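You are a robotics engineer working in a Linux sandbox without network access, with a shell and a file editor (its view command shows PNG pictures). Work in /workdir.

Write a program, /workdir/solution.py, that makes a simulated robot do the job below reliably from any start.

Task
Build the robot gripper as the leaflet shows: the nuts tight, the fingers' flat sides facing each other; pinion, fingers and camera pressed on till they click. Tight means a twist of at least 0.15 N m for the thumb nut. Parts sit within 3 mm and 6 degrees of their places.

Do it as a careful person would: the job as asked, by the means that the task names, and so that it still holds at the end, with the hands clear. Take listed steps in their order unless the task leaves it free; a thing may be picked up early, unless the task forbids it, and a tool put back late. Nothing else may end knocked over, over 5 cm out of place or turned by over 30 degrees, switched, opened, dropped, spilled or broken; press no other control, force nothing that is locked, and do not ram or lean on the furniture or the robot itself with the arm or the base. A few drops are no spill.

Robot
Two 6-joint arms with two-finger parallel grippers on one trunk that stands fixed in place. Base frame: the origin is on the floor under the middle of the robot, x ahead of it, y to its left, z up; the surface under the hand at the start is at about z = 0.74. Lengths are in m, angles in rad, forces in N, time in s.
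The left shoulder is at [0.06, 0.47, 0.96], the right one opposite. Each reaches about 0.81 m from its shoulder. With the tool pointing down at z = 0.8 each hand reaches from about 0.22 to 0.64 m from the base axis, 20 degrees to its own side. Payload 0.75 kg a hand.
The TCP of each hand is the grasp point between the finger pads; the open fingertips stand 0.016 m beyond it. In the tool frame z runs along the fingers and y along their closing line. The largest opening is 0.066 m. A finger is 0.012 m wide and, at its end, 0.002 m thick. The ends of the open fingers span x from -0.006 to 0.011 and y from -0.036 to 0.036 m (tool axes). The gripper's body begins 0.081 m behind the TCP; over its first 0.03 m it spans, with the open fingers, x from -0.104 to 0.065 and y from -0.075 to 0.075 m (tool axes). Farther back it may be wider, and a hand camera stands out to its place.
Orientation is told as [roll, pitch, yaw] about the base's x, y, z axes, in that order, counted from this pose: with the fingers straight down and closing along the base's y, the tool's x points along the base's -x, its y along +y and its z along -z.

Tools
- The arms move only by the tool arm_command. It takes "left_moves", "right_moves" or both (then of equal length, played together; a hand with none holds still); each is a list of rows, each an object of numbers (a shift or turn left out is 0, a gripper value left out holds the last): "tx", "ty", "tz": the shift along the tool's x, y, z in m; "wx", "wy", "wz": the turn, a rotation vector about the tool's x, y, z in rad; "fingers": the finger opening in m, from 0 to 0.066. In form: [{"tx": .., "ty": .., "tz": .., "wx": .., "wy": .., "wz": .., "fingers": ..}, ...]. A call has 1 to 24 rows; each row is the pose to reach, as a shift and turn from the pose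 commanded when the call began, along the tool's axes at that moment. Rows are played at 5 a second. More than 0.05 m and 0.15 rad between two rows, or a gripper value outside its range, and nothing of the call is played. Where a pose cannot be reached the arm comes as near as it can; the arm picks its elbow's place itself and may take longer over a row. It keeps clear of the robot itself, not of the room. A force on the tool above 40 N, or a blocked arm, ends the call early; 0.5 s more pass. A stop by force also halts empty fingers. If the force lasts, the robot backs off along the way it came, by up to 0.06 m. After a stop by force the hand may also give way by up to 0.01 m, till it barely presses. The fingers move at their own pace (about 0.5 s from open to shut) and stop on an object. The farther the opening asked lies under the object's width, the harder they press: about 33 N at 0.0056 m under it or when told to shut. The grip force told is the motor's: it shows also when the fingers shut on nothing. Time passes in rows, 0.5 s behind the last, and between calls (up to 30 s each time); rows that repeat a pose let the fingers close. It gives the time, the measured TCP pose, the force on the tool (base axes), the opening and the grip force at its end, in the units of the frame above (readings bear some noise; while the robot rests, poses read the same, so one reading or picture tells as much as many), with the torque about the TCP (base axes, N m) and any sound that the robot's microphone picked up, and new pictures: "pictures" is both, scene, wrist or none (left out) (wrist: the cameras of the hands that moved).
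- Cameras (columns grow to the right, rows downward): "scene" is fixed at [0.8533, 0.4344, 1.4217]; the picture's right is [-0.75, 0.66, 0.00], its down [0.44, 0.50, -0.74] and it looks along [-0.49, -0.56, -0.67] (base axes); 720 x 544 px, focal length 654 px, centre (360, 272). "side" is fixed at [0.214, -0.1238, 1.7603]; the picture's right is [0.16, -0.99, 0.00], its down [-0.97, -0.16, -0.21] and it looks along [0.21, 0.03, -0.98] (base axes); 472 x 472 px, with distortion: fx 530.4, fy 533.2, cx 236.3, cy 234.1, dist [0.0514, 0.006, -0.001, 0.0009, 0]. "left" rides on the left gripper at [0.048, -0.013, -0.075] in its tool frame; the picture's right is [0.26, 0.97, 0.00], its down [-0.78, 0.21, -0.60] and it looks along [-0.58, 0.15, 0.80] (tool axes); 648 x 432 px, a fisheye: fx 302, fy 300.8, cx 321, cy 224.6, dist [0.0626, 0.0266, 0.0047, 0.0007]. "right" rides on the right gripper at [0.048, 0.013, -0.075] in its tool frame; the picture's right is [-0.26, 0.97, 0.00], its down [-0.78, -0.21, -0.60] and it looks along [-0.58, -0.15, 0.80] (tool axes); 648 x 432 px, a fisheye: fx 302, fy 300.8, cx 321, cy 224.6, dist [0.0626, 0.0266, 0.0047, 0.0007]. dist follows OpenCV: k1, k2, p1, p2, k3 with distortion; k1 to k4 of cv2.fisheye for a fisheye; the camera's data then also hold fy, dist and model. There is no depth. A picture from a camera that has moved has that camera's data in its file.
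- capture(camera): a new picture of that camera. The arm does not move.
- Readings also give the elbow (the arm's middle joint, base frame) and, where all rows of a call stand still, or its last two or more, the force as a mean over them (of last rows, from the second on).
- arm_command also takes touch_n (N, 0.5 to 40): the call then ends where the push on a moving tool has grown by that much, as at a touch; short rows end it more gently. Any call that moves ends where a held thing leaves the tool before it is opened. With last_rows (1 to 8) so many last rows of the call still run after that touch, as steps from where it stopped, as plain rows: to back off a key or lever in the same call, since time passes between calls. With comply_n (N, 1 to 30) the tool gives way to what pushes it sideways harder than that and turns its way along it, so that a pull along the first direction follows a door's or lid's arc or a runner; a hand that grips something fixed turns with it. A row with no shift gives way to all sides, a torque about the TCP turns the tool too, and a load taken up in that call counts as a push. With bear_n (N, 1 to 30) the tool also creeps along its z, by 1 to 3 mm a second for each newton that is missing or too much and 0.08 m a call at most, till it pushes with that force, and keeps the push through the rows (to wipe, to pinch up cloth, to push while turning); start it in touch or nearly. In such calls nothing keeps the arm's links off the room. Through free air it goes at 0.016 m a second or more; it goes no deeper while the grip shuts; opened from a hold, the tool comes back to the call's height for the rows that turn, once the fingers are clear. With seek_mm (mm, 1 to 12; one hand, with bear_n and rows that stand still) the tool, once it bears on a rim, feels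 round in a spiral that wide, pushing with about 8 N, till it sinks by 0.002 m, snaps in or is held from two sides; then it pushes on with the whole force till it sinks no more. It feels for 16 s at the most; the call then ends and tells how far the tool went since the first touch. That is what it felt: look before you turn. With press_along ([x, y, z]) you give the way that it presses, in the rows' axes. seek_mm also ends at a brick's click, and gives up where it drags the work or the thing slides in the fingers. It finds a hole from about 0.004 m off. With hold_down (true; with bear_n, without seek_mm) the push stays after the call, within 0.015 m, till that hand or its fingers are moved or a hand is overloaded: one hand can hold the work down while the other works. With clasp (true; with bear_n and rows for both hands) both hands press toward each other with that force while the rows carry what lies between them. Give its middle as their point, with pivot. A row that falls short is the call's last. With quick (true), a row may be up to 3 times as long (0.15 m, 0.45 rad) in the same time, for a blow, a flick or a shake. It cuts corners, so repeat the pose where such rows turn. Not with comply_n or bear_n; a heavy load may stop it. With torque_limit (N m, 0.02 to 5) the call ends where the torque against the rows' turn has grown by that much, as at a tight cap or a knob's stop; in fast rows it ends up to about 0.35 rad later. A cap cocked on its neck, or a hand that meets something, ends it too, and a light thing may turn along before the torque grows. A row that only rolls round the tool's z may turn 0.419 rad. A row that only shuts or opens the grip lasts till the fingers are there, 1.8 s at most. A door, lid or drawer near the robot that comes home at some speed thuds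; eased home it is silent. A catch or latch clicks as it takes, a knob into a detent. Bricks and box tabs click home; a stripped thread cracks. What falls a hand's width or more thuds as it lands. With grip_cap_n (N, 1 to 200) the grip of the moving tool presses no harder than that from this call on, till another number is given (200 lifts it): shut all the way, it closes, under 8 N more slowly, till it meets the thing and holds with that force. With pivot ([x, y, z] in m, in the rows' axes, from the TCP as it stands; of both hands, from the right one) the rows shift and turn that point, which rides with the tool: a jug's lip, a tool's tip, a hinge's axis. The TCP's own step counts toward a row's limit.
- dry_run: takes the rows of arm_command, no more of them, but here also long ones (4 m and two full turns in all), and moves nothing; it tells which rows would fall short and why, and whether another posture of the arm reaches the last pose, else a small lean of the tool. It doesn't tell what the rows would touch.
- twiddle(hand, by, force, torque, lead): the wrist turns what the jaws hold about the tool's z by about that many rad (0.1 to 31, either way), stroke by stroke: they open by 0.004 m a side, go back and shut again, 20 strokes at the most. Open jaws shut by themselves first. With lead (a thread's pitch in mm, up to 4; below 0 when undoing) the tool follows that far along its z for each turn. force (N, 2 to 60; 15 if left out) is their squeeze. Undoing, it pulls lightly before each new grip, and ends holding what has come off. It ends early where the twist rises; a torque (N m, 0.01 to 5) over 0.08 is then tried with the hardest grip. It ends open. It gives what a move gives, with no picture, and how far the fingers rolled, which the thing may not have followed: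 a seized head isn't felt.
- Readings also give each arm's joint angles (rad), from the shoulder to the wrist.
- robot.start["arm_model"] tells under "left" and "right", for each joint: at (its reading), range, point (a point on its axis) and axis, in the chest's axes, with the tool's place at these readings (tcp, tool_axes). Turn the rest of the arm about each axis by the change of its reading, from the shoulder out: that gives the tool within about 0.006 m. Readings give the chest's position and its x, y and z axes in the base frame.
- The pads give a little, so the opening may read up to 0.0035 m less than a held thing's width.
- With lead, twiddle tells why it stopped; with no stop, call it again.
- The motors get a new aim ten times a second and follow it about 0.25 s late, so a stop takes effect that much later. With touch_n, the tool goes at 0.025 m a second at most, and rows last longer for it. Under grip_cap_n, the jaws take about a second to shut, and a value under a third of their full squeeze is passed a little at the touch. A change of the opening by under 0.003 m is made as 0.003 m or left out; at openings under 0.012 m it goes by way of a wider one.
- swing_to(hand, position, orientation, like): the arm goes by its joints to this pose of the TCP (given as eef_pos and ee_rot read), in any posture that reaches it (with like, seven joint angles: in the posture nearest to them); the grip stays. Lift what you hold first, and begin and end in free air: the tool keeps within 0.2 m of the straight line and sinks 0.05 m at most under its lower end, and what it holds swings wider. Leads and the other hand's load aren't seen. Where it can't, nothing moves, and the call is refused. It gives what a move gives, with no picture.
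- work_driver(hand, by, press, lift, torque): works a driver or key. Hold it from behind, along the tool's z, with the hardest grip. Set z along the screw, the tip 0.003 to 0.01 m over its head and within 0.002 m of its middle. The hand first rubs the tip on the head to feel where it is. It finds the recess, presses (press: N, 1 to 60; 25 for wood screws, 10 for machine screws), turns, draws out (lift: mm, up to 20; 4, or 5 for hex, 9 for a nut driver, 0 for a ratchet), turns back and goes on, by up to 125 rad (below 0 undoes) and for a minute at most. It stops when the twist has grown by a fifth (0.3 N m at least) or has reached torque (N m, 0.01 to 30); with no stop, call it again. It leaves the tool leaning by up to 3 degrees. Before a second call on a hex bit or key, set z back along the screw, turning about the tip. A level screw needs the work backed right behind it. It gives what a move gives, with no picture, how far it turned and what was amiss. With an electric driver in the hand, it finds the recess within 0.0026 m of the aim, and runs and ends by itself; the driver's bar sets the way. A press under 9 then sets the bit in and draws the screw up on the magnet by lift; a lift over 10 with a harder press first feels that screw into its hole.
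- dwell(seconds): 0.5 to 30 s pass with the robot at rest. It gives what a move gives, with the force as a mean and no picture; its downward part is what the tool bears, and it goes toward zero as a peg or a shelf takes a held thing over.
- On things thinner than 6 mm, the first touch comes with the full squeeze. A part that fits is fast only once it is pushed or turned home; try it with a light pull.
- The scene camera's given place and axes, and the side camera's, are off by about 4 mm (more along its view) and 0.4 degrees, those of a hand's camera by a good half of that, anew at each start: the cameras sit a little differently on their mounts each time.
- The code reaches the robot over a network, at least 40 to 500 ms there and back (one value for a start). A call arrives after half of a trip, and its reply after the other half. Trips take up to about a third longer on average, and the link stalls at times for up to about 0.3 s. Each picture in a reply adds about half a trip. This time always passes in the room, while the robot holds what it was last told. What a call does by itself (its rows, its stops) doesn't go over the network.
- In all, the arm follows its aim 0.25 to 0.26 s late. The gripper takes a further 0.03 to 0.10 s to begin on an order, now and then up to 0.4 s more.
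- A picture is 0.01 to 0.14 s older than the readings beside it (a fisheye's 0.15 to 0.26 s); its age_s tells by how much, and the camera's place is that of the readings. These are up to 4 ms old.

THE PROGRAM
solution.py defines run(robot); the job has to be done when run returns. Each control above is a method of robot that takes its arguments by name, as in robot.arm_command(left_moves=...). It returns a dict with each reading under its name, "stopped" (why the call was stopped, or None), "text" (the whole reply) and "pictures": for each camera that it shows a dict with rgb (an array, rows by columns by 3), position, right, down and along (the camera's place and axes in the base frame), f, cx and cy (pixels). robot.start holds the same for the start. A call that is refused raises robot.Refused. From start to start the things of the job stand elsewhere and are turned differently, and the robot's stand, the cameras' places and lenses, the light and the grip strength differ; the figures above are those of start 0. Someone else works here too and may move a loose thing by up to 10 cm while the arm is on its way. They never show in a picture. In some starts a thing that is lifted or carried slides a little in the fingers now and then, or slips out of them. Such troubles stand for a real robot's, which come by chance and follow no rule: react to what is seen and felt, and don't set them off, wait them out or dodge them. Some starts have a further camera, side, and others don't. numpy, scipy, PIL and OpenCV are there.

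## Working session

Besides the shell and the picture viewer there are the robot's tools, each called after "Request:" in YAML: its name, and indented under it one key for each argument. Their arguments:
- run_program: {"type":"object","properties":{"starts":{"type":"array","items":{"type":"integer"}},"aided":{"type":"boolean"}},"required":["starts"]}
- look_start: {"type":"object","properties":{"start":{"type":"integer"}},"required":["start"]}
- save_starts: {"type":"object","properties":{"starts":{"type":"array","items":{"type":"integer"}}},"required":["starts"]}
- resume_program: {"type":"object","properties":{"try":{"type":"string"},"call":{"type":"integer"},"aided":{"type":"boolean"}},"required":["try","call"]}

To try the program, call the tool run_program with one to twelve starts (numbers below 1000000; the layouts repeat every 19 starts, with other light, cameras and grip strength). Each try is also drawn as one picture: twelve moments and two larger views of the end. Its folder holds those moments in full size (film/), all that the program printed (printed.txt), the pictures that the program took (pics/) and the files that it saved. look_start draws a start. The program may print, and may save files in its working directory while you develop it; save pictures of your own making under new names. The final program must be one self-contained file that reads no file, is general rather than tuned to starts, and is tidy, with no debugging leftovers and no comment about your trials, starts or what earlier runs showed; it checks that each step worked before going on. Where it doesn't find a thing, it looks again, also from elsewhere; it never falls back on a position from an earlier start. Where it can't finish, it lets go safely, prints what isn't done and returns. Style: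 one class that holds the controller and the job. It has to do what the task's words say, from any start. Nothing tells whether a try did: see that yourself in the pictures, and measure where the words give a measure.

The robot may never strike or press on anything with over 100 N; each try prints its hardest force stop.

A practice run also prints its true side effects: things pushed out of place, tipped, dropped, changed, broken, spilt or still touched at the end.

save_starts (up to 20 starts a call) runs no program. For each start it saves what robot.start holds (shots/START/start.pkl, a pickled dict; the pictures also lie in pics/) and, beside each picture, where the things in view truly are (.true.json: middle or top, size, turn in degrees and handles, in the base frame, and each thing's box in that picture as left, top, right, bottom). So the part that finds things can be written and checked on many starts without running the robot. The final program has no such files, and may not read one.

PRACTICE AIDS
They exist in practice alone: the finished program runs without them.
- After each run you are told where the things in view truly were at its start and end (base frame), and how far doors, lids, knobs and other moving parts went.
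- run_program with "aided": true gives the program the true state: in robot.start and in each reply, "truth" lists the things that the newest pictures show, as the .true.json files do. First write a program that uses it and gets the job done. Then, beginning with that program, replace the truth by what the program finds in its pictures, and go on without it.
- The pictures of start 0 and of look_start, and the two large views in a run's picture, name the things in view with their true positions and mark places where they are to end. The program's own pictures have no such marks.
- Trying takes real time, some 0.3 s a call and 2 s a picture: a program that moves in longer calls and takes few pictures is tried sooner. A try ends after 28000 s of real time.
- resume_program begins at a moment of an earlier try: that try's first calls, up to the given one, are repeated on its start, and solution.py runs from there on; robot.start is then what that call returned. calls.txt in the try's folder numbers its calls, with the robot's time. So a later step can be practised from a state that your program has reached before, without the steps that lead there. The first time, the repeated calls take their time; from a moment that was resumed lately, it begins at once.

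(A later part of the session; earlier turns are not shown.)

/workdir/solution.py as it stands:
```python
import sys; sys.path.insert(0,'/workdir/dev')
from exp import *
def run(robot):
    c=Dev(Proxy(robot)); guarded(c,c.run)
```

```bash
cd /workdir && sed -n 1380,1830p tmp/final.py
```

```text
    def survey_poses(self, low, high):
        """Few tool poses, each with its arm, from which the hand cameras see all of a rectangle on the table."""
        xs, ys = (np.linspace(a + 0.02, b - 0.02, int((b - a) / 0.025)) for a, b in zip(low, high))
        cells = np.stack([*np.meshgrid(xs, ys), np.zeros((len(ys), len(xs)))], -1).reshape(-1, 3)
        cells = move(self.base, cells[before_leaflet(cells) > 0.01])
        round_ = np.array([(0.025, 0, 0), (-0.025, 0, 0), (0, 0.025, 0), (0, -0.025, 0), (0, 0, 0.03)])
        options = []
        for arm in self.arms:
            for target in cells[self.rng.permutation(len(cells))[:40]]:
                for cost, tool in self.viewpoints(arm, target, 0.26, (-0.3, 0, 1), (-0.35, 0, 0.35))[:24:4]:
                    if cost < 1 and tool[1, 3] * arm.side > -0.12 and self.clearance(arm, tool, WIDEST, []) > 0.019:
                        seen = Rec(image=np.empty((*arm.picture_size, 0)), lens=arm.lens)
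                        points = move(inverse(tool @ arm.mount), cells[:, None] + round_)
                        free = in_picture(seen, points)[1].all(1)
                        ways = cells - (tool @ arm.mount)[:3, 3]
                        free &= (np.linalg.norm(ways, axis=1) < 0.36) & (unit(ways)[:, 2] < -0.65)
                        for N in jaw_poses(WIDEST):
                            back = inverse(N) @ arm.mount
                            free[free] = ~blocked(JAW, back[:3, 3], move(back, points[free].reshape(-1, 3))).reshape(-1, 5).any(1)
                        options.append((free, cost, arm, tool))
        unseen, chosen = np.ones(len(cells), bool), []
        while options and len(chosen) < 12:
            free, _, arm, tool = max(options, key=lambda o: (o[0] & unseen).sum() * (1 - 0.3 * o[1]))
            if (free & unseen).sum() < 3:
                break
            unseen &= ~free
            chosen.append((arm, tool))
        return sorted(chosen, key=lambda item: (item[0].parked, item[0].side, -abs(item[1][1, 3])))

    def survey(self):
        """Look over the whole work area and find the loose parts anew."""
        views = [self.look_from(arm, tool, fingers=WIDEST) for arm, tool in self.survey_poses(WORK_LOW, WORK_HIGH)]
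        self.parts = [part for part in self.parts if part.step]
        self.take_stock(views)

    def close_view(self, part, earlier):
        """Look at a part from near by, if possible from another side than in some earlier views."""
        shape, choices = part.kind.shape, []
        target = move(part.pose, shape.middle)
        things = [(other, inverse(N)) for other, N in self.obstacles(part)
                  if other is not self.fixtures.rails and depth_in(other, move(inverse(N), target)) < -0.006]
        for arm, distance in itertools.product(self.arms, (0.15, 0.18, 0.22)):
            for cost, M in self.viewpoints(arm, target, distance + 0.6 * shape.radius, (-0.42, 0, 1), (0, 0.25, 0.5))[:40]:
                way = unit(target - (M @ arm.mount)[:3, 3])
                novelty = min([np.linalg.norm(way - unit(target - view.camera[:3, 3])) for view in earlier], default=0)
                choices.append((cost + 5 * distance + 0.3 * arm.parked + 2 * (way[2] + 0.8) ** 2 - 2 * min(novelty, 0.8), arm, M))
        for _, arm, M in sorted(choices, key=lambda choice: choice[0]):
            eye = (M @ arm.mount)[:3, 3]
            if self.is_roomy(arm, M) and not any(blocked(other, move(back, eye), move(back, target[None]), -0.005)[0]
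                                                 for other, back in things):
                return self.look_from(arm, M, fingers=WIDEST)
        raise RuntimeError(f'there is no view of the {part.kind.name}')

    def inspect(self, part):
        """Make sure of a loose part's pose by close views; tells whether the part is there."""
        kind, views, guesses, others = part.kind, [], [], self.obstacles(part)
        for _ in range(3):
            view, point = self.close_view(part, views), move(part.pose, kind.shape.middle)
            found = self.identify(view, kind, point, 0.01 + 0.3 * kind.shape.radius, kind.rests, others)
            if 0.3 < found[0].score < 0.85:
                point = move(found[0].pose, kind.shape.middle)
                found += self.identify(view, kind, point, 0.3 * kind.shape.radius, kind.leans, others)
                found.append(self.refit(view, kind, part.pose, LEANING_SPREAD, others))
                found.sort(key=lambda guess: -guess.score)
            if found[0].score < 0.4 and not views:
                return False
            spread = (0.004, 0.004, 0.004, 0.06, 0.06, 0.06)
            guesses = [seen + [self.refit(view, kind, seen[0].pose, spread, others)] for seen in guesses[:3]]
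            guesses += [[guess] + [self.refit(old, kind, guess.pose, spread, others) for old in views] for guess in found[:3]]
            views.append(view)
            guesses.sort(key=lambda seen: -sum(guess.score for guess in seen))
            scores = [np.mean([guess.score for guess in seen]) for seen in guesses]
            part.pose, part.score = self.merged(guesses[0]), scores[0]
            rival = max([score for score, seen in zip(scores, guesses) if unlike(kind, seen[0].pose, part.pose) > 0.5], default=0)
            plain = part.pose[2, 2] > 0.95 and part.score > 0.82 and at_rest(kind, part.pose) and self.lies_level(kind, part.pose)
            if (plain or len(views) > 1) and part.score > 0.7 and part.score > rival + 0.04:
                break
        if part.score > 0.55 and kind.name == 'pad':
            self.find_open_end(part, views)
        return part.score > 0.55

    def find_open_end(self, pad, views):
        """Turn a pad's pose end for end if its hole, a dark patch in one end face, is at the other end."""
        shape, evidence = pad.kind.shape, 0
        inner, rim = (np.stack([*np.meshgrid(np.linspace(-x, x, 7), ys), np.zeros((2, 7))], -1) * MM
                      for x, ys in ((4, (-0.8, 0.8)), (7, (-4.2, 4.2))))
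        for k in range(6):
            if k >= len(views):
                if abs(evidence) > 0.4:
                    break
                views.append(self.close_view(pad, views))
            view = views[k]
            M = inverse(view.camera) @ self.refit(view, pad.kind, pad.pose, np.repeat([0.003, 0.05], 3), self.obstacles(pad)).pose
            facing = unit(inverse(M)[:3, 3] - shape.middle)[2]
            end = UP * (shape.high if facing > 0 else shape.low)
            a, b = (sample(view.image, project(view.lens, move(M, points + end))).mean() + 4 for points in (inner, rim))
            evidence += np.clip(np.log(a / b) / 0.09 + 1, -1.5, 1) * np.sign(facing) * max(0, abs(facing) - 0.15)
        if evidence < 0:
            pad.pose = pad.pose @ pad.kind.looks_alike[-1]

    def merged(self, seen):
        """One pose from several sightings, each of them sure across its line of sight and less so along it."""
        kind, best = seen[0].kind, max(seen, key=lambda guess: guess.score)
        R, total, pull = best.pose[:3, :3], np.zeros((3, 3)), np.zeros(3)
        for guess in seen:
            middle = move(guess.pose, kind.shape.middle)
            way = unit(middle - guess.eye)
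            weight = (np.eye(3) - 0.92 * np.outer(way, way)) * np.exp(10 * (guess.score - best.score))
            total, pull = total + weight, pull + weight @ middle
        up = R @ kind.ups[np.argmax(kind.ups @ R[2])]
        if up[2] > 0.998 and not kind.round:
            R = turn_onto(up, UP) @ R
        M = pose(R, np.linalg.solve(total, pull) - R @ kind.shape.middle)
        gap = move(M, kind.shape.corners)[:, 2].min() - self.ground_under(kind, move(M, [kind.centre]))[0]
        way = unit(move(M, kind.shape.middle) - best.eye)
        return shift(-way * gap / way[2]) @ M if abs(gap) < 0.004 and self.lies_level(kind, M) else M

    # ------------------------------------------------------------ choosing grips

    def fits(self, kind, M, grip, width, things, gap):
        """Whether the hand has room to hold a part at M by a grip and to come and go, opened by a gap each side."""
        tool, opening = M @ grip, min(WIDEST, width + 2 * gap)
        return all(self.clearance(None, tool @ shift((0, 0, -back)), opening, things, False, kind.dip) > least
                   for back, least in ((0, 0.25 * gap), (0.02, 1.5 * MM)))

    def grip_costs(self, kind, M, floor, rise=0.02, final=False):
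        """For each arm, the cost of each grip on a part at M that has to rise by some height or, if final, to be fitted."""
        grips = grips_of(kind)
        tools = M @ grips.poses
        rows = tools[:, 2]
        jaws = rows[:, :3] @ (JAW.corners * (1, 0, 1)).T - np.abs(rows[:, 1:2]) * (JAW.corners[:, 1] + grips.widths[:, None] / 2 + 0.004)
        lowest = rows[:, 3] + np.minimum(jaws.min(1) - MM, (rows[:, :3] @ PALM.corners.T).min(1) - 0.006)
        chosen = (lowest > floor - kind.dip) & (grips.costs < (1 if final else np.inf))
        tilt, skew = np.arccos(np.clip(-rows[chosen, 2], -1, 1)), rows[chosen, 1]
        costs = np.full((2, len(tools)), np.inf, np.float32)
        for cost, arm in zip(costs, self.arms):
            low, high = (strain(arm, backward(arm.shoulder, shift(UP * height) @ tools[chosen])) for height in (0, rise))
            cost[chosen] = np.maximum(low, high) + 0.8 * tilt ** 2 + 6 * np.maximum(0, tilt - 0.7) ** 2 + 3 * skew ** 2
            if final:
                cost[chosen] += 3 * low + kind.upright * tilt ** 2 + 15 * np.maximum(0, tilt - 0.5) ** 2 + 20 * skew ** 2
        return costs

    def free_spots(self, part):
        """Roomy places on the mat where a part can be put down: for either arm and for both."""
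        xs, ys = np.arange(MAT_LOW[0] + 0.02, MAT_HIGH[0] - 0.02, 0.01), np.arange(MAT_LOW[1] + 0.02, MAT_HIGH[1] - 0.01, 0.01)
        local = np.stack([*np.meshgrid(xs, ys), np.zeros((len(ys), len(xs)))], -1).reshape(-1, 3)
        spots, room = move(self.base, local), 0.02 + np.minimum(local[:, :2] - MAT_LOW, MAT_HIGH - local[:, :2]).min(1)
        for shape, M in self.known_things(part):
            points = move(M, shape.points[::5])
            apart = np.linalg.norm(spots[:, None, :2] - points[:, :2], axis=-1)
            room = np.minimum(room, (apart + 0.02 * (shape is self.fixtures.flat) - 0.02 * (shape is self.base_shape)).min(1))
        room = np.minimum(room - part.kind.shape.radius, 0.045)
        far = np.array([np.linalg.norm((spots - arm.shoulder)[:, :2], axis=1) for arm in self.arms])
        chosen = []
        for awkward in (*np.abs(far - 0.42), np.maximum(0, far.max(0) - 0.5), np.maximum(0, far.max(0) - 0.5)):
            merit = room - 0.1 * awkward - sum(np.linalg.norm(spots - spot, axis=1) < 0.06 for spot in chosen)
            chosen.append(spots[np.argmax(merit)])
        return chosen

    def first_grips(self, part, things, slants):
        """For each arm and grip on a loose part, the least cost and the slant for it: a turn of the hand about the upright."""
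        kind, grips, costs = part.kind, grips_of(part.kind), []
        points = (part.pose @ grips.poses @ np.r_[PADS, 1])[:, :3]
        for slant in slants:
            poses, extra = np.tile(pose(rot_z(slant)), (len(points), 1, 1)), SLANT_WIDTH * abs(slant)
            poses[:, :3, 3] = points - points @ rot_z(slant).T
            poses, near = poses @ part.pose, things + [(kind.hull, part.pose)] * bool(slant)
            costs.append(self.grip_costs(kind, poses, self.base[2, 3] - MAT_THICKNESS) + 3 * abs(slant))
            for g in np.flatnonzero(np.isfinite(costs[-1].min(0))):
                if not self.fits(kind, poses[g], grips.poses[g], grips.widths[g] + extra, near, 0.004):
                    costs[-1][:, g] = np.inf
        least = np.min(costs, axis=0)
        for arm, g in part.shunned:
            least[int(arm is self.arms[1])] += 0.7 * np.exp(-(np.abs(grips.poses - grips.poses[g]).max((1, 2)) / 0.3) ** 2)
        return least, np.take(slants, np.argmin(costs, axis=0))

    def plan(self, part, step, at_once=True):
        """The next move of a part toward a step's place: arm, grip, and where to put it, if need be on the mat first.

        Where no grip is in reach the hand comes at a slant, and the part turns as the fingers close."""
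        kind, grips, things, verdicts = part.kind, grips_of(part.kind), self.obstacles(part), {}
        floor = self.base[2, 3]

        def roomy(M, g, gap):
            key = (np.round(M @ grips.poses[g], 4) + 0.0).tobytes()
            if key not in verdicts:
                verdicts[key] = self.fits(kind, M, grips.poses[g], grips.widths[g], things, gap)
            return verdicts[key]

        for count, good_enough in ((1, 2.5), (7, 4), (len(SLANTS), np.inf)):
            start, slants = self.first_grips(part, things, SLANTS[:count])
            if start.min() < good_enough:
                break
        places = list(shift(UP * kind.drop) @ self.base @ step.place @ kind.alike)
        coming = [self.grip_costs(kind, M, floor, step.depth + 0.01, True) for M in places]
        for M, costs in zip(places, coming):
            costs[:, [g for g in np.flatnonzero(np.isfinite(costs.min(0))) if not roomy(M, g, 0.001)]] = np.inf
        going, goals, barred = list(coming), len(places), np.where((slants == 0) & at_once, 0, np.inf)
        if (start + barred + np.min(coming, axis=0) + grips.costs).min() > REGRIP:
            for spot, R in itertools.product(self.free_spots(part), postures(kind, kind.stands, 12)):
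                places.append(laid(kind.shape, R, spot[:2], floor))
                coming.append(self.grip_costs(kind, tipped(kind, places[-1], grips.poses), floor))
                going.append(self.grip_costs(kind, places[-1], floor))
        coming, going, final = np.array(coming), np.array(going), np.arange(len(places)) < goals
        for _ in range(300):
            to_go = np.where(final, 0, np.inf).astype(np.float32)
            for _ in range(4):
                holding = (coming + to_go[:, None, None]).min(0) + grips.costs
                to_go = np.where(final, 0, (going + holding).min((1, 2)) + REGRIP).astype(np.float32)
            onward = coming + to_go[:, None, None]
            onward[:goals] += barred
            total = start + onward.min(0) + grips.costs
            if not np.isfinite(total.min()):
                break
            k, g = np.unravel_index(np.argmin(total), total.shape)
            i = np.argmin(onward[:, k, g])
            place = places[i] if final[i] else tipped(kind, places[i], grips.poses[[g]])[0]
            checks = [] if final[i] else [(coming, place, g), (going, places[i], np.argmin((going[i] + holding).min(0)))]
            crowded = [(costs, h) for costs, M, h in checks if not roomy(M, h, 0.004)]
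            if not crowded:
                return Rec(arm=self.arms[k], index=g, grip=grips.poses[g], slant=slants[k, g], width=grips.widths[g],
                           place=place, rest=places[i], final=final[i])
            for costs, h in crowded:
                costs[i][:, (np.abs(grips.poses - grips.poses[h]) < (0.14, 0.14, 0.14, 0.003)).all((1, 2))] = np.inf
        return None

    def gets_hemmed_in(self, part, step):
        """Whether the parts to be fitted before a step would bar most of the good grips on a loose part."""
        kind, grips = part.kind, grips_of(part.kind)
        coming = [(self.kit[other.name].shape, self.base @ other.place) for other in self.steps[:step.number] if not other.part]
        if not coming or np.linalg.norm((part.pose - self.base)[:3, 3]) > 0.25:
            return False
        costs = self.grip_costs(kind, part.pose, self.base[2, 3] - MAT_THICKNESS).min(0) + grips.costs
        good = []
        for g in np.argsort(costs)[:np.isfinite(costs).sum()]:
            if len(good) == 30 or good and costs[g] > costs[good[0]] + 0.7:
                break
            if self.fits(kind, part.pose, grips.poses[g], grips.widths[g], [(self.base_shape, self.base)], 0.004):
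                good.append(g)
        return 4 * sum(self.clearance(None, part.pose @ grips.poses[g], min(WIDEST, grips.widths[g] + 0.016), coming, False, 0.02)
                       > 0.006 for g in good) <= len(good)

    # ------------------------------------------------------------ taking and putting down

    def come_down(self, arm, tool):
        """Move in along the fingers to a pose, and anew with a correction if the hand ends too far off."""
        correction = np.zeros(3)
        for attempt in range(3):
            goal = tool @ shift(correction)
            if attempt:
                self.glide(arm, goal @ shift((0, 0, -0.025)), rest=1)
            near = goal @ shift((0, 0, -0.007))
            self.follow(arm, self.straight(arm, arm.tool, near, 0.012) + self.straight(arm, near, goal, 0.0025))
            error = move(inverse(tool) @ arm.tool, PADS) - PADS
            if not 2 * MM < np.linalg.norm(error) < 7 * MM:
                break
            correction = np.minimum(correction - 0.5 * error, (np.inf, np.inf, MM))
        return np.linalg.norm(error) < 4 * MM

    def grasp(self, part, plan):
        """Check the part from just above, close on it, lift it and see how it sits in the fingers."""
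        arm, kind, things = self.use(plan.arm), part.kind, self.obstacles(part)
        grip, halfway = (nudged(plan.grip, np.r_[0, 0, 0, part.pose[2, :3] * plan.slant * share], move(plan.grip, PADS))
                         for share in (1, 0.5))
        width = plan.width + SLANT_WIDTH * abs(plan.slant)
        gap = next((gap for gap in (0.012, 0.008) if self.fits(kind, part.pose, grip, width, things, gap)), 0.004)
        view = self.look_from(arm, part.pose @ grip @ shift((0, 0, -0.035)), fingers=min(WIDEST, width + 2 * gap))
        seen = self.refit(view, kind, part.pose, (0.003, 0.003, 0.001, 0.03, 0.03, 0.001 if kind.round else 0.08), things)
        part.shunned.append((arm, plan.index))
        if seen.score < 0.45:
            raise RuntimeError(f'the {kind.name} is not where it was seen')
        part.pose = seen.pose
        if not self.come_down(arm, part.pose @ grip):
            raise RuntimeError(f'the hand met something beside the {kind.name}')
        self.work_fingers(arm, 0)
        if not plan.width - 0.0055 < arm.opening < width + 0.001:
            raise RuntimeError(f'the fingers did not close on the {kind.name} as they should')
        lay = inverse(arm.tool) @ part.pose
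        point, spin = move(lay @ plan.grip, PADS), turn_vector(turn_onto((lay @ plan.grip)[:3, 1], Y))
        holds = [nudged(lay, np.r_[0, -point[1], 0, spin * share], point) for share in (1, 0.5, 0)]
        arm.load = Rec(kind=kind, part=part, hold=holds[0], grip=halfway, width=plan.width, support=0.65, job=None)
        self.parts = [other for other in self.parts if other is not part]
        self.glide(arm, self.raised(arm, arm.tool, 0.035), rest=1, pictures='wrist')
        self.check_hold(arm, self.hand_view(arm), holds[1:] if np.linalg.norm(spin) > 0.1 else [])

    def check_hold(self, arm, view, guesses=()):
        """Measure how the part sits in the fingers; it may have slid or turned between them.

        The picture tells a small part's distance poorly, so a change of that alone is not believed."""
        load, shape = arm.load, arm.load.kind.shape
        others = [(other, inverse(view.tool) @ M) for other, M in self.obstacles()]
        bodies, sights, spread = [(shape, np.eye(4))], [(view, arm.mount)], (0.002, 0.0003, 0.001, 0.01, 0.03, 0.01)
        fits = [fit(bodies, guess, sights, spread, (4, 3, 2, 1.5, 1, 1), None, others) for guess in [load.hold, *guesses]]
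        if max(item.support for item in fits) < 0.8 * load.support:
            for x, z, a in itertools.product((0, -0.003, 0.003), (0, -0.004, 0.004), (0, -0.12, 0.12, -0.3, 0.3)):
                guess = nudged(load.hold, np.array([x, 0, z, 0, a, 0]), PADS)
                fits.append(fit(bodies, guess, sights, np.multiply(spread, 2), (7, 5, 3, 2, 1.5, 1, 1), None, others))
        found = max(fits, key=lambda item: item.support + 0.03 * (item is fits[0]) - 0.3 * angle_of(inverse(load.hold) @ item.pose)
                    + 0.4 * contrast(view, arm.mount, shape, item.pose, load.kind.colour).inside)
        middle = move(found.pose, shape.middle)
        slid, sight = middle - move(load.hold, shape.middle), unit(middle - arm.mount[:3, 3])
        only_depth = load.job and shape.radius < 0.02 and np.linalg.norm(np.cross(slid, sight)) < 0.5 * MM
        load.hold, load.support = shift(-sight * (slid @ sight) * bool(only_depth)) @ found.pose, found.support
        if found.support < 0.25 or angle_of(load.hold @ load.grip) > 0.6:
            raise RuntimeError(f'the {load.kind.name} sits badly in the fingers')

    def put_down(self, arm, place):
        """Set the held part on the mat and leave it."""
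        load = arm.load
        self.travel(arm, shift((0, 0, 0.015)) @ place @ inverse(load.hold), rest=1, pictures='wrist')
        if load.support > 0.25:
            self.check_hold(arm, self.hand_view(arm))
        self.glide(arm, shift((0, 0, -MM)) @ place @ inverse(load.hold), 0.003)
        self.let_go(arm, 0.004)

    def stow(self, arm):
        """Put the held part on a free spot of the mat, as nearly as it is held as it can rest."""
        load, kind, things, options = arm.load, arm.load.kind, self.obstacles(), []
        R = (arm.tool @ load.hold)[:3, :3]
        up = R @ kind.ups[np.argmax(kind.ups @ R[2])]
        for spot, a, rise in itertools.product(self.free_spots(load.part), np.arange(24) * np.pi / 12, (0, 0.004, 0.012)):
            place = laid(kind.shape, rot_z(a) @ turn_onto(up, UP) @ R, spot[:2], self.base[2, 3] + rise)
            tool = place @ inverse(load.hold)
            options.append((min(strain(arm, backward(arm.shoulder, tool)), 99) + 300 * rise, place, tool))
        options.sort(key=lambda option: option[0])
        load.support = 0
        self.put_down(arm, next((place for _, place, tool in options if self.clearance(
            arm, tool, min(WIDEST, arm.opening + 0.01), things, False) > 0), options[0][1]))

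    def let_go(self, arm, gap):
        load, opening = arm.load, max(arm.opening, arm.load.width)
        load.part.pose, arm.load = arm.tool @ load.hold, None
        self.parts.append(load.part)
        self.work_fingers(arm, min(WIDEST, opening + 2 * gap))
        self.glide(arm, arm.tool @ shift((0, 0, -0.03)))

    def pick_part(self, step):
        """A loose part for a step, just seen from near by."""
        kind = self.kit[step.name]
        for surveys in range(4):
            loose = [part for part in self.parts if part.kind is kind and not part.step]
            if loose and (surveys or not self.lacking(kind) and any(part.failures < 3 for part in loose)):
                part = min(loose, key=lambda part: part.failures + np.linalg.norm((part.pose - self.base @ step.place)[:3, 3]))
                if self.inspect(part):
                    return part
                self.decoys.append((kind, move(part.pose, kind.shape.middle)))
            self.survey()
        raise RuntimeError(f'no {kind.name} was found')

    def carry(self, part, plan):
        """Take a part up and, unless the plan is to fit it, put it down on its new spot."""
        self.grasp(part, plan)
        if plan.slant:
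            self.stow(plan.arm)
            part.shunned = []
        elif not plan.final:
            self.put_down(plan.arm, plan.place)
            part.pose, part.shunned = plan.rest, []

    def fetch(self, step):
        """Bring a part into a hand that can fit it; gives that arm and the part's goal in the base's axes."""
        part = self.pick_part(step)
        part.failures += 1
        for _ in range(6):
            plan = self.plan(part, step)
            if plan is None and not self.clear_round(part):
                part.failures += 2
                raise RuntimeError(f'no grip takes the {step.name} to its place')
            if plan:
                self.carry(part, plan)
                if plan.final:
                    return plan.arm, inverse(self.base) @ shift(-UP * part.kind.drop) @ plan.place
            if not self.inspect(part):
                break
        raise RuntimeError(f'the {step.name} could not be brought to hand')

    def last_step_for(self, part):
        return [step for step in self.steps if step.name == part.kind.name][-1]

    def put_aside(self, part):
        """Move a loose part to a free spot of the mat; tells whether a hand could get at it."""
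        part.failures += 1
        if not self.inspect(part):
            self.survey()
            raise RuntimeError(f'the {part.kind.name} is not where it was seen')
        plan = self.plan(part, self.last_step_for(part), False)
        if plan:
            self.carry(part, plan)
            part.handy, part.failures = True, 0
        return bool(plan)

    def clear_round(self, part):
        """Move the nearest loose neighbour of a part away; tells whether there was one."""
        gaps = [(distance_between(part.kind.shape, part.pose, other.kind.shape, other.pose, 0.05), k)
                for k, other in enumerate(self.parts) if other is not part and not other.step]
        return any(self.put_aside(other) for other in [self.parts[k] for gap, k in sorted(gaps) if gap < 0.05])

    def bring_forward(self):
        """Move loose parts from behind the base to the front while the hands can still get at them."""
        for part in [part for part in self.parts if not part.step and not part.handy and part.failures < 3]:
            part.handy = not self.gets_hemmed_in(part, self.last_step_for(part)) or self.put_aside(part)

    # ------------------------------------------------------------ watching the work

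    def on_slider(self, slider):
        """The fitted parts that ride on one of the racks, or for 0 those that are fixed on the base."""
        return [step.part for step in self.steps if step.part and step.slider == slider]

    def assembly(self, *without):
        """The base and the fitted parts, with their poses in the base's axes."""
        return [(self.base_shape, np.eye(4))] + [(step.part.kind.shape, step.part.place) for step in self.steps
                                                 if step.part and not any(step.part is part for part in without)]

    def held(self, view, base):
        """What the hand of a view holds, with its pose in the base's axes."""
        load = view.arm.load
        return [(load.kind.shape, inverse(base) @ view.tool @ load.hold)] if load else []

    def set_place(self, part, offset):
        part.place = shift(offset) @ part.goal
        part.pose = self.base @ part.place

    def sight_assembly(self, view, guess):
        """The pose of the base by a picture of it and of the parts that are fixed on it; the guess if too little shows."""
        sliding = self.on_slider(-1) + self.on_slider(1)
        others = [(shape, guess @ N) for shape, N in self.held(view, guess) + [(part.kind.shape, part.place) for part in sliding]]
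        bodies, sights = self.assembly(*sliding), [(view, view.camera)]
        found = fit(bodies, guess, sights, np.repeat([0.002, 0.01], 3), (5, 4, 3, 2, 1.5, 1, 1), None, others)
        if found.support < 0.45 and found.count > 50:
            for start in [self.base] + [shift(0.003 * way) @ guess for way in (X, -X, Y, -Y, UP)]:
                other = fit(bodies, start, sights, np.repeat([0.003, 0.03], 3), (7, 5, 3, 2, 1.5, 1, 1), None, others)
                found = max(found, other, key=lambda item: item.support)
        return found.pose if found.support > 0.3 and found.count > 50 else guess

    def slid_by(self, slider):
        """How far along the track a rack is known to be from its place."""
        return sum((part.place - part.goal)[1, 3] for part in self.on_slider(slider)[:1])

    def sight_slider(self, view, base, slider):
        """The displacement of a rack, with what is on it, from its place; None if the picture does not show it."""
        group, camera, ys = self.on_slider(slider), inverse(base) @ view.camera, slider * np.arange(-13, 11) * MM
        bodies, others = [(part.kind.shape, part.goal) for part in group], self.assembly(*group) + self.held(view, base)
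        patch = make_patch(view, camera, move(group[0].goal, group[0].kind.shape.middle), 0.048, 100)
        counts, sums = colour_fills(patch, [[(shape, shift(Y * y) @ N) for shape, N in bodies] for y in ys], others)
        best = np.argmax(sums - 1.5 * np.abs(ys - self.slid_by(slider)) / MM)
        found = fit(bodies, shift(Y * ys[best]), [(view, camera)], (0.0004, 0.0015, 0.0004, 0.004, 0.008, 0.01),
                    (3, 2, 1.5, 1, 1), None, others)
        if sums[best] < 30 + 0.25 * counts[best]:
            return None
        for part in group:
            self.set_place(part, Y * (move(found.pose, PEG * (1, slider, 1))[1] - PEG[1] * slider))
```

```bash
cd /workdir && sed -n 1830,2270p tmp/final.py
```

```text
            self.set_place(part, Y * (move(found.pose, PEG * (1, slider, 1))[1] - PEG[1] * slider))
        return found.pose

    def sight_part(self, view, base, part):
        """By a picture: whether a fitted part is there at all, and whether it sits where it should."""
        shape, camera, others = part.kind.shape, inverse(base) @ view.camera, self.assembly(part)
        found = fit([(shape, np.eye(4))], part.place, [(view, camera)], np.repeat([0.002, 0.03], 3), (5, 4, 3, 2, 1.5, 1, 1),
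                    None, others)
        patch = make_patch(view, camera, move(found.pose, shape.middle), 1.1 * shape.radius, 64)
        (count,), (total,) = colour_fills(patch, [[(shape, found.pose)]], others)
        off = np.linalg.norm(move(found.pose, shape.middle) - move(part.place, shape.middle))
        there = found.support + 0.4 * total / (count + 30) > 0.5 and found.count > 30
        return there, there and off < 3 * MM and unlike(part.kind, found.pose, part.place) < 0.1 + 0.1 * part.kind.round

    def check_part(self, part, views, strictly=True):
        """Tell by these views, and if they leave doubt by further ones, whether a fitted part is on its place."""
        for k in range(3):
            if k == len(views):
                views.append(self.close_view(part, views))
            base = self.sight_assembly(views[k], self.base)
            for slider in filter(self.on_slider, (-1, 1)):
                self.sight_slider(views[k], base, slider)
            if self.sight_part(views[k], base, part)[strictly]:
                return True
        return False

    def confirm(self, step, views):
        """Count a fitted part as loose again if it is not seen on its place."""
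        part = step.part
        if not self.check_part(part, views, not part.kind.clicks and step.name != 'nut' and step.doubts < 2):
            part.step, step.part, step.done = None, None, False
            step.doubts += 1
            raise RuntimeError(f'the {step.name} is not on its place')

    def observe(self, arm, job):
        """From the last picture: how far the held part is from its goal, in the base's axes."""
        view = self.hand_view(arm)
        self.check_hold(arm, view)
        job.base = self.sight_assembly(view, job.base)
        if job.step.slider and self.on_slider(job.step.slider):
            seen, mouth = self.sight_slider(view, job.base, job.step.slider), job.place[:3, 3] + UP * job.step.depth
            way = Y * self.slid_by(job.step.slider) if seen is None else move(seen, mouth) - mouth
            job.goal = shift(way * (1, 1, 0)) @ job.place
        return self.misplacement(arm, job)

    def misplacement(self, arm, job):
        at = inverse(job.base) @ arm.tool @ arm.load.hold
        return np.r_[at[:3, 3] - job.goal[:3, 3], turn_vector(at[:3, :3] @ job.goal[:3, :3].T)]

    # ------------------------------------------------------------ fitting a part

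    def joints_for(self, arm, job, offset):
        """The joint angles that put the held part at an offset from its goal, by what was learnt so far."""
        M = shift(offset) @ job.goal
        return backward(arm.shoulder, self.base @ nudged(M, job.bias, M[:3, 3]) @ inverse(arm.load.hold))

    def push(self, arm, force):
        """The lead of the joints that makes the hand press its part down with a force."""
        return -force * jacobian(arm.shoulder, arm.q, (arm.tool @ arm.load.hold)[:3, 3])[2] / STIFFNESS

    def land(self, arm, job, aside, high, low, in_air=False):
        """Hop to one height over the goal and come down to another, each joint always from the same side; learn from it."""
        top, end = (self.joints_for(arm, job, np.r_[aside, height]) for height in (high, low))
        (sag, friction), level = leads(arm, end), np.array([1, 0, 0, 1, 0, 1])
        drag = friction * np.where(level, 1, np.sign(end - top))
        rise = backward(arm.shoulder, shift((0, 0, max(0, high - self.misplacement(arm, job)[2]))) @ arm.tool)
        aims = [rise + sag - drag * (1 - level)] * 2 + [top + sag - drag * (1 + level)]
        n = int((high - low) / 0.002) + 1
        aims += [top + (end - top) * k / n + sag + drag * (1 - 3 * level * max(0, 1 - k / 3)) for k in range(1, n + 1)]
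        meant, hold = shift(np.r_[aside, low]) @ job.goal, arm.load.hold
        self.drive(arm, aims + aims[-1:], pictures='wrist')
        off = self.observe(arm, job)
        at = inverse(job.base) @ arm.tool @ hold
        error = np.r_[(at - meant)[:3, 3] * (1, 1, in_air), turn_vector(at[:3, :3] @ meant[:3, :3].T)]
        limit = np.repeat([0.008, 0.06], 3)
        job.bias = np.clip(job.bias - error * max(0.35, 0.8 / (1 + job.landings / 2)), -limit, limit)
        job.landings += 1
        return off

    def approach(self, arm, job):
        """Bring the held part just over its goal; gives how far it is from that goal."""
        depth, at_goal = job.step.depth, self.base @ job.goal @ inverse(arm.load.hold)
        self.travel(arm, shift((0, 0, depth + 0.018)) @ at_goal, rest=1, pictures='wrist')
        self.observe(arm, job)
        if not np.isfinite(strain(arm, self.joints_for(arm, job, UP * depth))):
            raise RuntimeError(f'the {job.step.name} cannot reach its place as it is held')
        return self.land(arm, job, (0, 0), depth + 0.015, depth + 0.007, True)

    def likely_spots(self, misses):
        """Where to try next, beside where the goal is seen: the likeliest spot that the misses so far leave."""
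        steps = np.linspace(-2.5, 2.5, 21) * MM
        grid = np.stack(np.meshgrid(steps, steps), -1)
        chance = np.exp(-0.5 * (grid ** 2).sum(-1) / (0.7 * MM) ** 2)
        for miss in misses:
            chance *= 1 - 0.7 * np.exp(-0.5 * ((grid - miss) ** 2).sum(-1) / (0.45 * MM) ** 2)
        return grid.reshape(-1, 2)[cv2.GaussianBlur(chance, (0, 0), 2).argmax()]

    def engage(self, arm, job):
        """Set the part down on its place again and again till it goes in, and let it sink; gives the height left."""
        depth = job.step.depth
        while job.landings < 20 and (job.landings < 4 or self.has_room(arm, job)):
            off = self.land(arm, job, self.likely_spots(job.misses), depth + 0.007, depth - 0.006)
            left, aside = off[2], np.hypot(*off[:2])
            if self.has_clicked(job):
                return 0
            job.misses.append(off[:2])
            if left < depth - 0.0022 and aside < job.kind.play:
                left = self.sink(arm, job, left)
                if left < off[2] - 0.003 or left < job.kind.drop + 0.003 or self.has_clicked(job):
                    return left
            if job.kind.snug and left < depth - 0.0012 and aside < 1.5 * MM:
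                return left
        raise RuntimeError(f'the {job.step.name} does not go on')

    def has_room(self, arm, job):
        """Whether the fingers, as they now hold the part, can follow it all the way to its place."""
        tool = self.base @ shift(UP * job.kind.drop) @ job.goal @ inverse(arm.load.hold)
        return self.clearance(arm, tool, arm.load.width, self.obstacles(), False) > -1.5 * MM

    def has_clicked(self, job):
        return job.kind.clicks and 'snap' in self.sounds

    def sink(self, arm, job, height):
        """Lower a part that has gone in till it meets something; gives the height left."""
        start, whole = arm.tool, height - job.kind.drop + (0 if job.kind.drop else 0.003)
        stages = max(1, int(np.ceil(whole / 0.007)))
        for k in range(stages):
            a, b = (shift(-UP * max(whole, 0) * i / stages) @ start for i in (k, k + 1))
            self.follow(arm, self.straight(arm, a, b, 0.002), rest=1)
            if arm.tool[2, 3] - b[2, 3] > 0.0045:
                break
        return height - start[2, 3] + arm.tool[2, 3]

    def press(self, arm, job, left):
        """Press the part home, harder stage by stage till it clicks if it is one that does; tells whether it is home."""
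        start, lead = arm.tool, self.lag(arm) - leads(arm, arm.q)[0]
        for force in job.kind.forces:
            if self.has_clicked(job) or arm.force[2] > 32 or (start - arm.tool)[2, 3] > max(left, 0) + 0.004:
                break
            q = backward(arm.shoulder, shift(UP * (arm.tool - start)[2, 3]) @ start)
            before, lead = lead, self.push(arm, force)
            stopped = self.send(arm, [q + leads(arm, q)[0] + before + (lead - before) * share for share in (0.4, 0.7, 1, 1)])
            if stopped or force > 20 and left - (start - arm.tool)[2, 3] > job.step.depth - 0.003 > 0.005:
                break
        self.relax(arm, pictures='wrist')
        if job.kind.clicks:
            return self.has_clicked(job)
        off = self.observe(arm, job)
        return -0.004 < off[2] < job.kind.drop + 0.0035 and np.hypot(*off[:2]) < job.kind.play

    def fit_part(self, step):
        arm, goal = self.fetch(step)
        arm.load.job = Rec(step=step, kind=arm.load.kind, base=self.base, place=goal, goal=goal, bias=np.r_[UP * 0.0015, 0, 0, 0],
                           landings=0, misses=[], caught=False)
        self.finish_part(arm, arm.load.job)

    def finish_part(self, arm, job):
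        self.sounds = ''
        if job.step.name == 'nut':
            return self.start_nut(arm, job)
        self.approach(arm, job)
        if not any(self.press(arm, job, self.engage(arm, job)) for _ in range(5 if job.kind.snug else 3)):
            raise RuntimeError(f'the {job.step.name} does not go home')
        self.leave(arm, job)
        self.glide(arm, self.raised(arm, arm.tool, 0.02), fingers=WIDEST, rest=1, pictures='wrist')
        self.confirm(job.step, [self.hand_view(arm)])

    def leave(self, arm, job):
        """Let go of a part that is on its place."""
        part, step = arm.load.part, job.step
        gap = next((gap for gap in (0.005, 0.003) if self.clearance(
            arm, arm.tool, min(WIDEST, arm.load.width + 2 * gap), self.obstacles(), False) > MM), 0.002)
        offset = Y * self.slid_by(step.slider) + UP * NUT_RUN * (step.name == 'nut')
        part.step, step.part, part.goal = step, part, job.place
        try:
            self.let_go(arm, gap)
        finally:
            self.set_place(part, offset)

    # ------------------------------------------------------------ the racks' places along the track

    def straddle(self, point, opening):
        """The arm, and its tool's pose, whose fingers stand best to both sides of a point along the track."""
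        options, things = [], self.obstacles()
        for arm, yaw, tilt in itertools.product(self.arms, (0, np.pi), (0, 0.15, -0.15, 0.3, -0.3, 0.45, -0.45, 0.6, -0.6)):
            R = rot_z(yaw) @ DOWN @ rot_y(tilt)
            tool = self.base @ pose(R, point - R @ PADS)
            cost = strain(arm, backward(arm.shoulder, np.array([tool, shift(UP * 0.05) @ tool]))).max() + 2 * tilt ** 2
            options.append((cost + 0.1 * arm.parked, arm, tool))
        for cost, arm, tool in sorted(options, key=lambda option: option[0]):
            if np.isfinite(cost) and self.clearance(arm, tool, opening, things) > 0.5 * MM:
                return arm, tool
        raise RuntimeError('no hand has room to shift the rack')

    def align_slider(self, slider, play):
        """Bring a rack back to its place along the track, between the closing fingers of an empty hand."""
        width = 0.018 if len(self.on_slider(slider)) > 1 else 0.0096
        for _ in range(6):
            y = self.slid_by(slider)
            if abs(y) < play:
                return
            left = y - np.clip(y, -0.007, 0.007)
            target, opening = PEG * (1, slider, 1) + Y * left, width + 2 * (abs(y - left) + 0.004)
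            arm, tool = self.straddle(target, opening)
            view = self.look_from(arm, tool @ shift((0, 0, -0.025)), fingers=opening)
            base = self.sight_assembly(view, self.base)
            self.sight_slider(view, base, slider)
            if abs(self.slid_by(slider) - y) > 0.0015 or abs(self.slid_by(slider)) < play:
                continue
            if not self.come_down(arm, shift(move(base, target) - move(self.base, target)) @ tool):
                raise RuntimeError('the hand met something beside the rack')
            for _ in range(3):
                base = self.sight_assembly(self.look_again(arm), base)
                aside = (move(inverse(base) @ arm.tool, PADS) - target)[1]
                if abs(aside) < 0.6 * MM:
                    break
                self.glide(arm, shift(-aside * base[:3, 1]) @ arm.tool, rest=1)
            self.work_fingers(arm, width)
            self.work_fingers(arm, opening)
            for part in self.on_slider(slider):
                self.set_place(part, Y * left)
            self.glide(arm, arm.tool @ shift((0, 0, -0.025)), rest=1, pictures='wrist')
            view = self.hand_view(arm)
            self.sight_slider(view, self.sight_assembly(view, base), slider)
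        if abs(self.slid_by(slider)) > play + MM:
            raise RuntimeError('a rack does not stay on its place')

    # ------------------------------------------------------------ the thumb nuts

    def can_turn_at(self, arm, tool, things, opening):
        q = backward(arm.shoulder, tool)
        return np.isfinite(strain(arm, q)) and q[2] > 0.55 and self.clearance(arm, tool, opening, things, False) > MM

    def arc(self, arm, tool, centre, things, opening, most):
        """Tool poses on a clockwise turn about an upright axis, as far as the hand can go."""
        poses = []
        while len(poses) < most:
            following = nudged(tool, np.r_[0, 0, 0, -UP * STROKE_STEP * (len(poses) + 1)], centre)
            if not self.can_turn_at(arm, following, things, opening):
                break
            poses.append(following)
        return poses

    def start_nut(self, arm, job):
        """Set a nut on its stud and turn it in a little; once the thread may have taken, it is not lifted again."""
        step, things = job.step, self.obstacles()
        centre = move(self.base @ step.place, UP * step.depth)

        def merit(place):
            tool = self.base @ shift(UP * step.depth) @ place @ inverse(arm.load.hold)
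            if not self.can_turn_at(arm, tool, things, NUT_OPENING):
                return -np.inf
            high = backward(arm.shoulder, shift(UP * 0.015) @ tool)
            return STROKE_STEP * len(self.arc(arm, tool, centre, things, NUT_OPENING, 14)) - 3 * strain(arm, high)

        job.place = job.goal = max([job.place] + list(step.place @ job.kind.alike), key=merit)
        off = self.approach(arm, job)
        job.caught = off[2] < step.depth + 0.0015 and np.hypot(*off[:2]) < 2 * MM
        while job.landings < 16:
            if not job.caught:
                off = self.land(arm, job, (0, 0), step.depth + 0.007, step.depth - 0.005)
            job.caught = np.hypot(*off[:2]) < 2.2 * MM
            if job.caught:
                start = shift(-job.base[:3, :3] @ (off[:3] - UP * (step.depth - 0.003))) @ arm.tool
                poses = [start] + self.arc(arm, start, (start @ arm.load.hold)[:3, 3], things, NUT_OPENING, 18)
                self.follow(arm, backward(arm.shoulder, np.array(poses)), rest=1, pictures='wrist')
                off = self.observe(arm, job)
                job.caught = np.hypot(*off[:2]) < 2.2 * MM
                if job.caught:
                    step.turned = STROKE_STEP * (len(poses) - 1)
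                    self.relax(arm)
                    return self.leave(arm, job)
                self.follow(arm, backward(arm.shoulder, np.array(poses[::-1])))
        raise RuntimeError('the nut does not take on its stud')

    def best_stroke(self, centre, things):
        """The arm, and its first tool pose, for the longest turn of a nut whose middle is at a point."""
        options = []
        for arm, tilt in itertools.product(self.arms, (0, 0.2, -0.2, 0.35, -0.35, 0.5, -0.5, 0.65, -0.65, 0.8, -0.8)):
            if any(merit > 4.5 * (1 - 0.5 * abs(tilt)) for merit, _, _ in options):
                continue
            turns = [rot_z(-a) @ DOWN @ rot_y(tilt) for a in np.arange(0, 2 * np.pi, STROKE_STEP)]
            tools = [pose(R, centre - R @ PADS) for R in turns]
            free = [self.can_turn_at(arm, tool, things, NUT_OPENING) for tool in tools]
            for i, tool in enumerate(tools):
                if free[i] and not free[i - 1]:
                    length = STROKE_STEP * ((free[i:] + free[:i]).index(False) - 1)
                    options.append((min(length, 4.5) * (1 - 0.5 * abs(tilt)) - 0.1 * arm.parked, arm, tool))
        if not options or max(merit for merit, _, _ in options) < 0.3:
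            raise RuntimeError('no hand can turn the nut')
        return max(options, key=lambda option: option[0])[1:]

    def twist_felt(self, arm):
        """The clockwise twist that the hand puts on what it holds, by how far its last joint trails the command."""
        return STIFFNESS[5] * (self.lag(arm)[5] - FRICTION[5]) / -arm.tool[2, 2]

    def tighten(self, step):
        """Turn a nut that has taken on its stud down, stroke by stroke, till it holds a firm twist."""
        nut, things = step.part, self.obstacles(step.part)
        arm, first = self.best_stroke(move(self.base @ step.place, UP * (NUT_GRIP + 0.003)), things)
        first = inverse(self.base @ step.place @ shift(UP * (NUT_GRIP + 0.003))) @ first
        view = self.look_from(arm, self.base @ step.place @ shift(UP * 0.03) @ first @ shift((0, 0, -0.015)), fingers=NUT_OPENING)
        base, poses, most = self.sight_assembly(view, self.base), [], step.turned + 12 * 2 * np.pi
        if not self.sight_part(view, base, nut)[0]:
            self.confirm(step, [])
            self.travel(self.use(arm), view.tool, fingers=NUT_OPENING)
        base = shift(move(base, step.place[:3, 3]) - move(self.base, step.place[:3, 3])) @ self.base
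        while step.turned < most:
            seat = base @ shift(nut.place[:3, 3] + UP * NUT_GRIP)
            if poses:
                back = [M for M in poses[::-1] if angle_of(M @ inverse(poses[0])) > STROKE_STEP / 2]
                self.follow(arm, backward(arm.shoulder, np.array(back + [seat @ first] * 2)))
            elif not self.come_down(arm, seat @ first):
                raise RuntimeError('the hand met something beside the nut')
            self.work_fingers(arm, 0)
            if not NUT_HELD[0] < arm.opening < NUT_HELD[1]:
                raise RuntimeError('the fingers did not close on the nut as they should')
            poses = [seat @ first] + self.arc(arm, seat @ first, seat[:3, 3], things, NUT_OPENING, 40)
            done, tight = self.stroke(arm, poses, step.turned / (2 * np.pi))
            step.turned += STROKE_STEP * done
            self.set_place(nut, UP * max(0, NUT_RUN - 0.9 * PITCH * step.turned / (2 * np.pi)))
            self.relax(arm)
            self.work_fingers(arm, NUT_OPENING)
            if tight:
                self.glide(arm, arm.tool @ shift((0, 0, -0.035)), rest=1, pictures='wrist')
                return self.check_nut(step, self.hand_view(arm))
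            poses = poses[:round(done) + 1]
        raise RuntimeError('the nut does not get tight')

    def check_nut(self, step, view):
        """A nut that takes a firm twist is tight only if it has come down on the keeper."""
        known = step.part.place[2, 3] - step.part.goal[2, 3]
        self.set_place(step.part, np.zeros(3))
        if not self.check_part(step.part, [view]) and (known > 2 * MM or step.doubts < 2):
            step.doubts += 1
            self.set_place(step.part, UP * max(known, 2 * MM))
            raise RuntimeError('the nut has not come down')

    def stroke(self, arm, poses, turns):
        """Turn a gripped nut, which has had so many turns, through some tool poses; gives the steps made and whether it is tight.

        Where the twist rises the hand creeps on and feels it; near the thread's end some of the way is kept for that."""
        path = backward(arm.shoulder, shift(-UP * 0.003) @ np.array(poses))
        path = np.array([np.interp(np.arange(5 * len(path) - 4) / 5, np.arange(len(path)), angles) for angles in path.T]).T
        near_end = (turns + len(poses) * STROKE_STEP / (2 * np.pi)) * PITCH > NUT_RUN - 0.8 * MM and len(poses) > 6
        needed = max(0.15, TIGHT - 0.05 * max(0, turns - NUT_RUN / PITCH - 0.5))
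        done, end = 0, len(path) - 1 - 15 * near_end
        while done + 5 <= end:
            stopped = self.send(arm, self.aims_along(arm, path[done + 5:end + 1:5], rest=1), torque_limit=0.16)
            done = max(done, int(np.argmin(np.abs(path - arm.q) @ (1, 1, 1, 1, 1, 5)))) if stopped else end - (end - done) % 5
            if arm.opening < NUT_HELD[0]:
                raise RuntimeError('the nut slipped out of the fingers')
            if stopped or near_end and self.twist_felt(arm) > 0.11:
                for done in range(done + 2, min(done + 17, len(path)), 2):
                    self.follow(arm, path[done - 1:done + 1], rest=1)
                    if self.twist_felt(arm) > needed:
                        return done / 5, True
        return done / 5, False

    # ------------------------------------------------------------ the job

    def recover(self):
        """Get the hands clear and empty after a step went wrong."""
        for arm in self.arms:
            job = arm.load and arm.load.job
            if job and (job.caught or self.has_clicked(job)):
                self.leave(arm, job)
            elif arm.load and np.linalg.norm((arm.tool @ arm.load.hold - arm.load.part.pose)[:3, 3]) < 0.008:
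                self.let_go(arm, 0.004)
            elif arm.load:
                arm.load.job = None
                self.glide(arm, self.raised(arm, arm.tool, 0.035))
                self.stow(arm)
            elif not arm.parked:
                self.work_fingers(arm, min(WIDEST, arm.opening + 0.012))
                self.glide(arm, self.raised(arm, arm.tool @ shift((0, 0, -0.025)), 0.01))

    def persist(self, action, *arguments):
        """Try something till it works, with the hands cleared after each failure."""
        for attempt in range(10):
            try:
                if attempt:
                    self.recover()
                action(*arguments)
                return True
            except (RuntimeError, self.robot.Refused, ValueError, IndexError, StopIteration, cv2.error) as trouble:
                self.trouble = trouble
        return False

    def take_step(self, step):
        if not step.part:
            self.bring_forward()
            self.fit_part(step)
        if step.name == 'nut':
            self.tighten(step)
        for slider in (-1, 1):
            self.align_slider(slider, WORKING_PLAY)
        step.done = True

    def review(self):
        """Look once more at the parts that could still have come off or slid, and put them right."""
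        for step in self.steps:
            if step.name in ('pad', 'finger') and step.done:
                self.confirm(step, [])
                self.align_slider(step.slider, FINAL_PLAY)

    def build(self):
        while not all(step.done for step in self.steps):
            step = next(step for step in self.steps if not step.done)
            if not self.persist(self.take_step, step):
                return False
            if all(step.done for step in self.steps) and not self.persist(self.review):
                return False
        return True

    def withdraw(self):
        for arm in self.arms:
            if not arm.parked or arm.load:
                self.park(arm)

    def run(self):
        built = self.persist(self.calibrate) and self.persist(self.survey)
        self.finish(built and self.build())

    def finish(self, built):
        if not built:
            left = ', '.join(step.name for step in self.steps if not step.done) or 'the last check'
            print(f'Not done: {left} ({self.trouble}).')
            self.persist(self.recover)
        self.persist(self.withdraw)


def run(robot):
    GripperBuilder(robot).run()
```

```bash
cd /workdir && python dev/build.py /workdir/solution.py && cp solution.py tmp/final_038.py
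```

```text
unused attr None
2264 lines; longest 137 over 130: [889, 1258, 1278, 1336, 1510, 1677]
```

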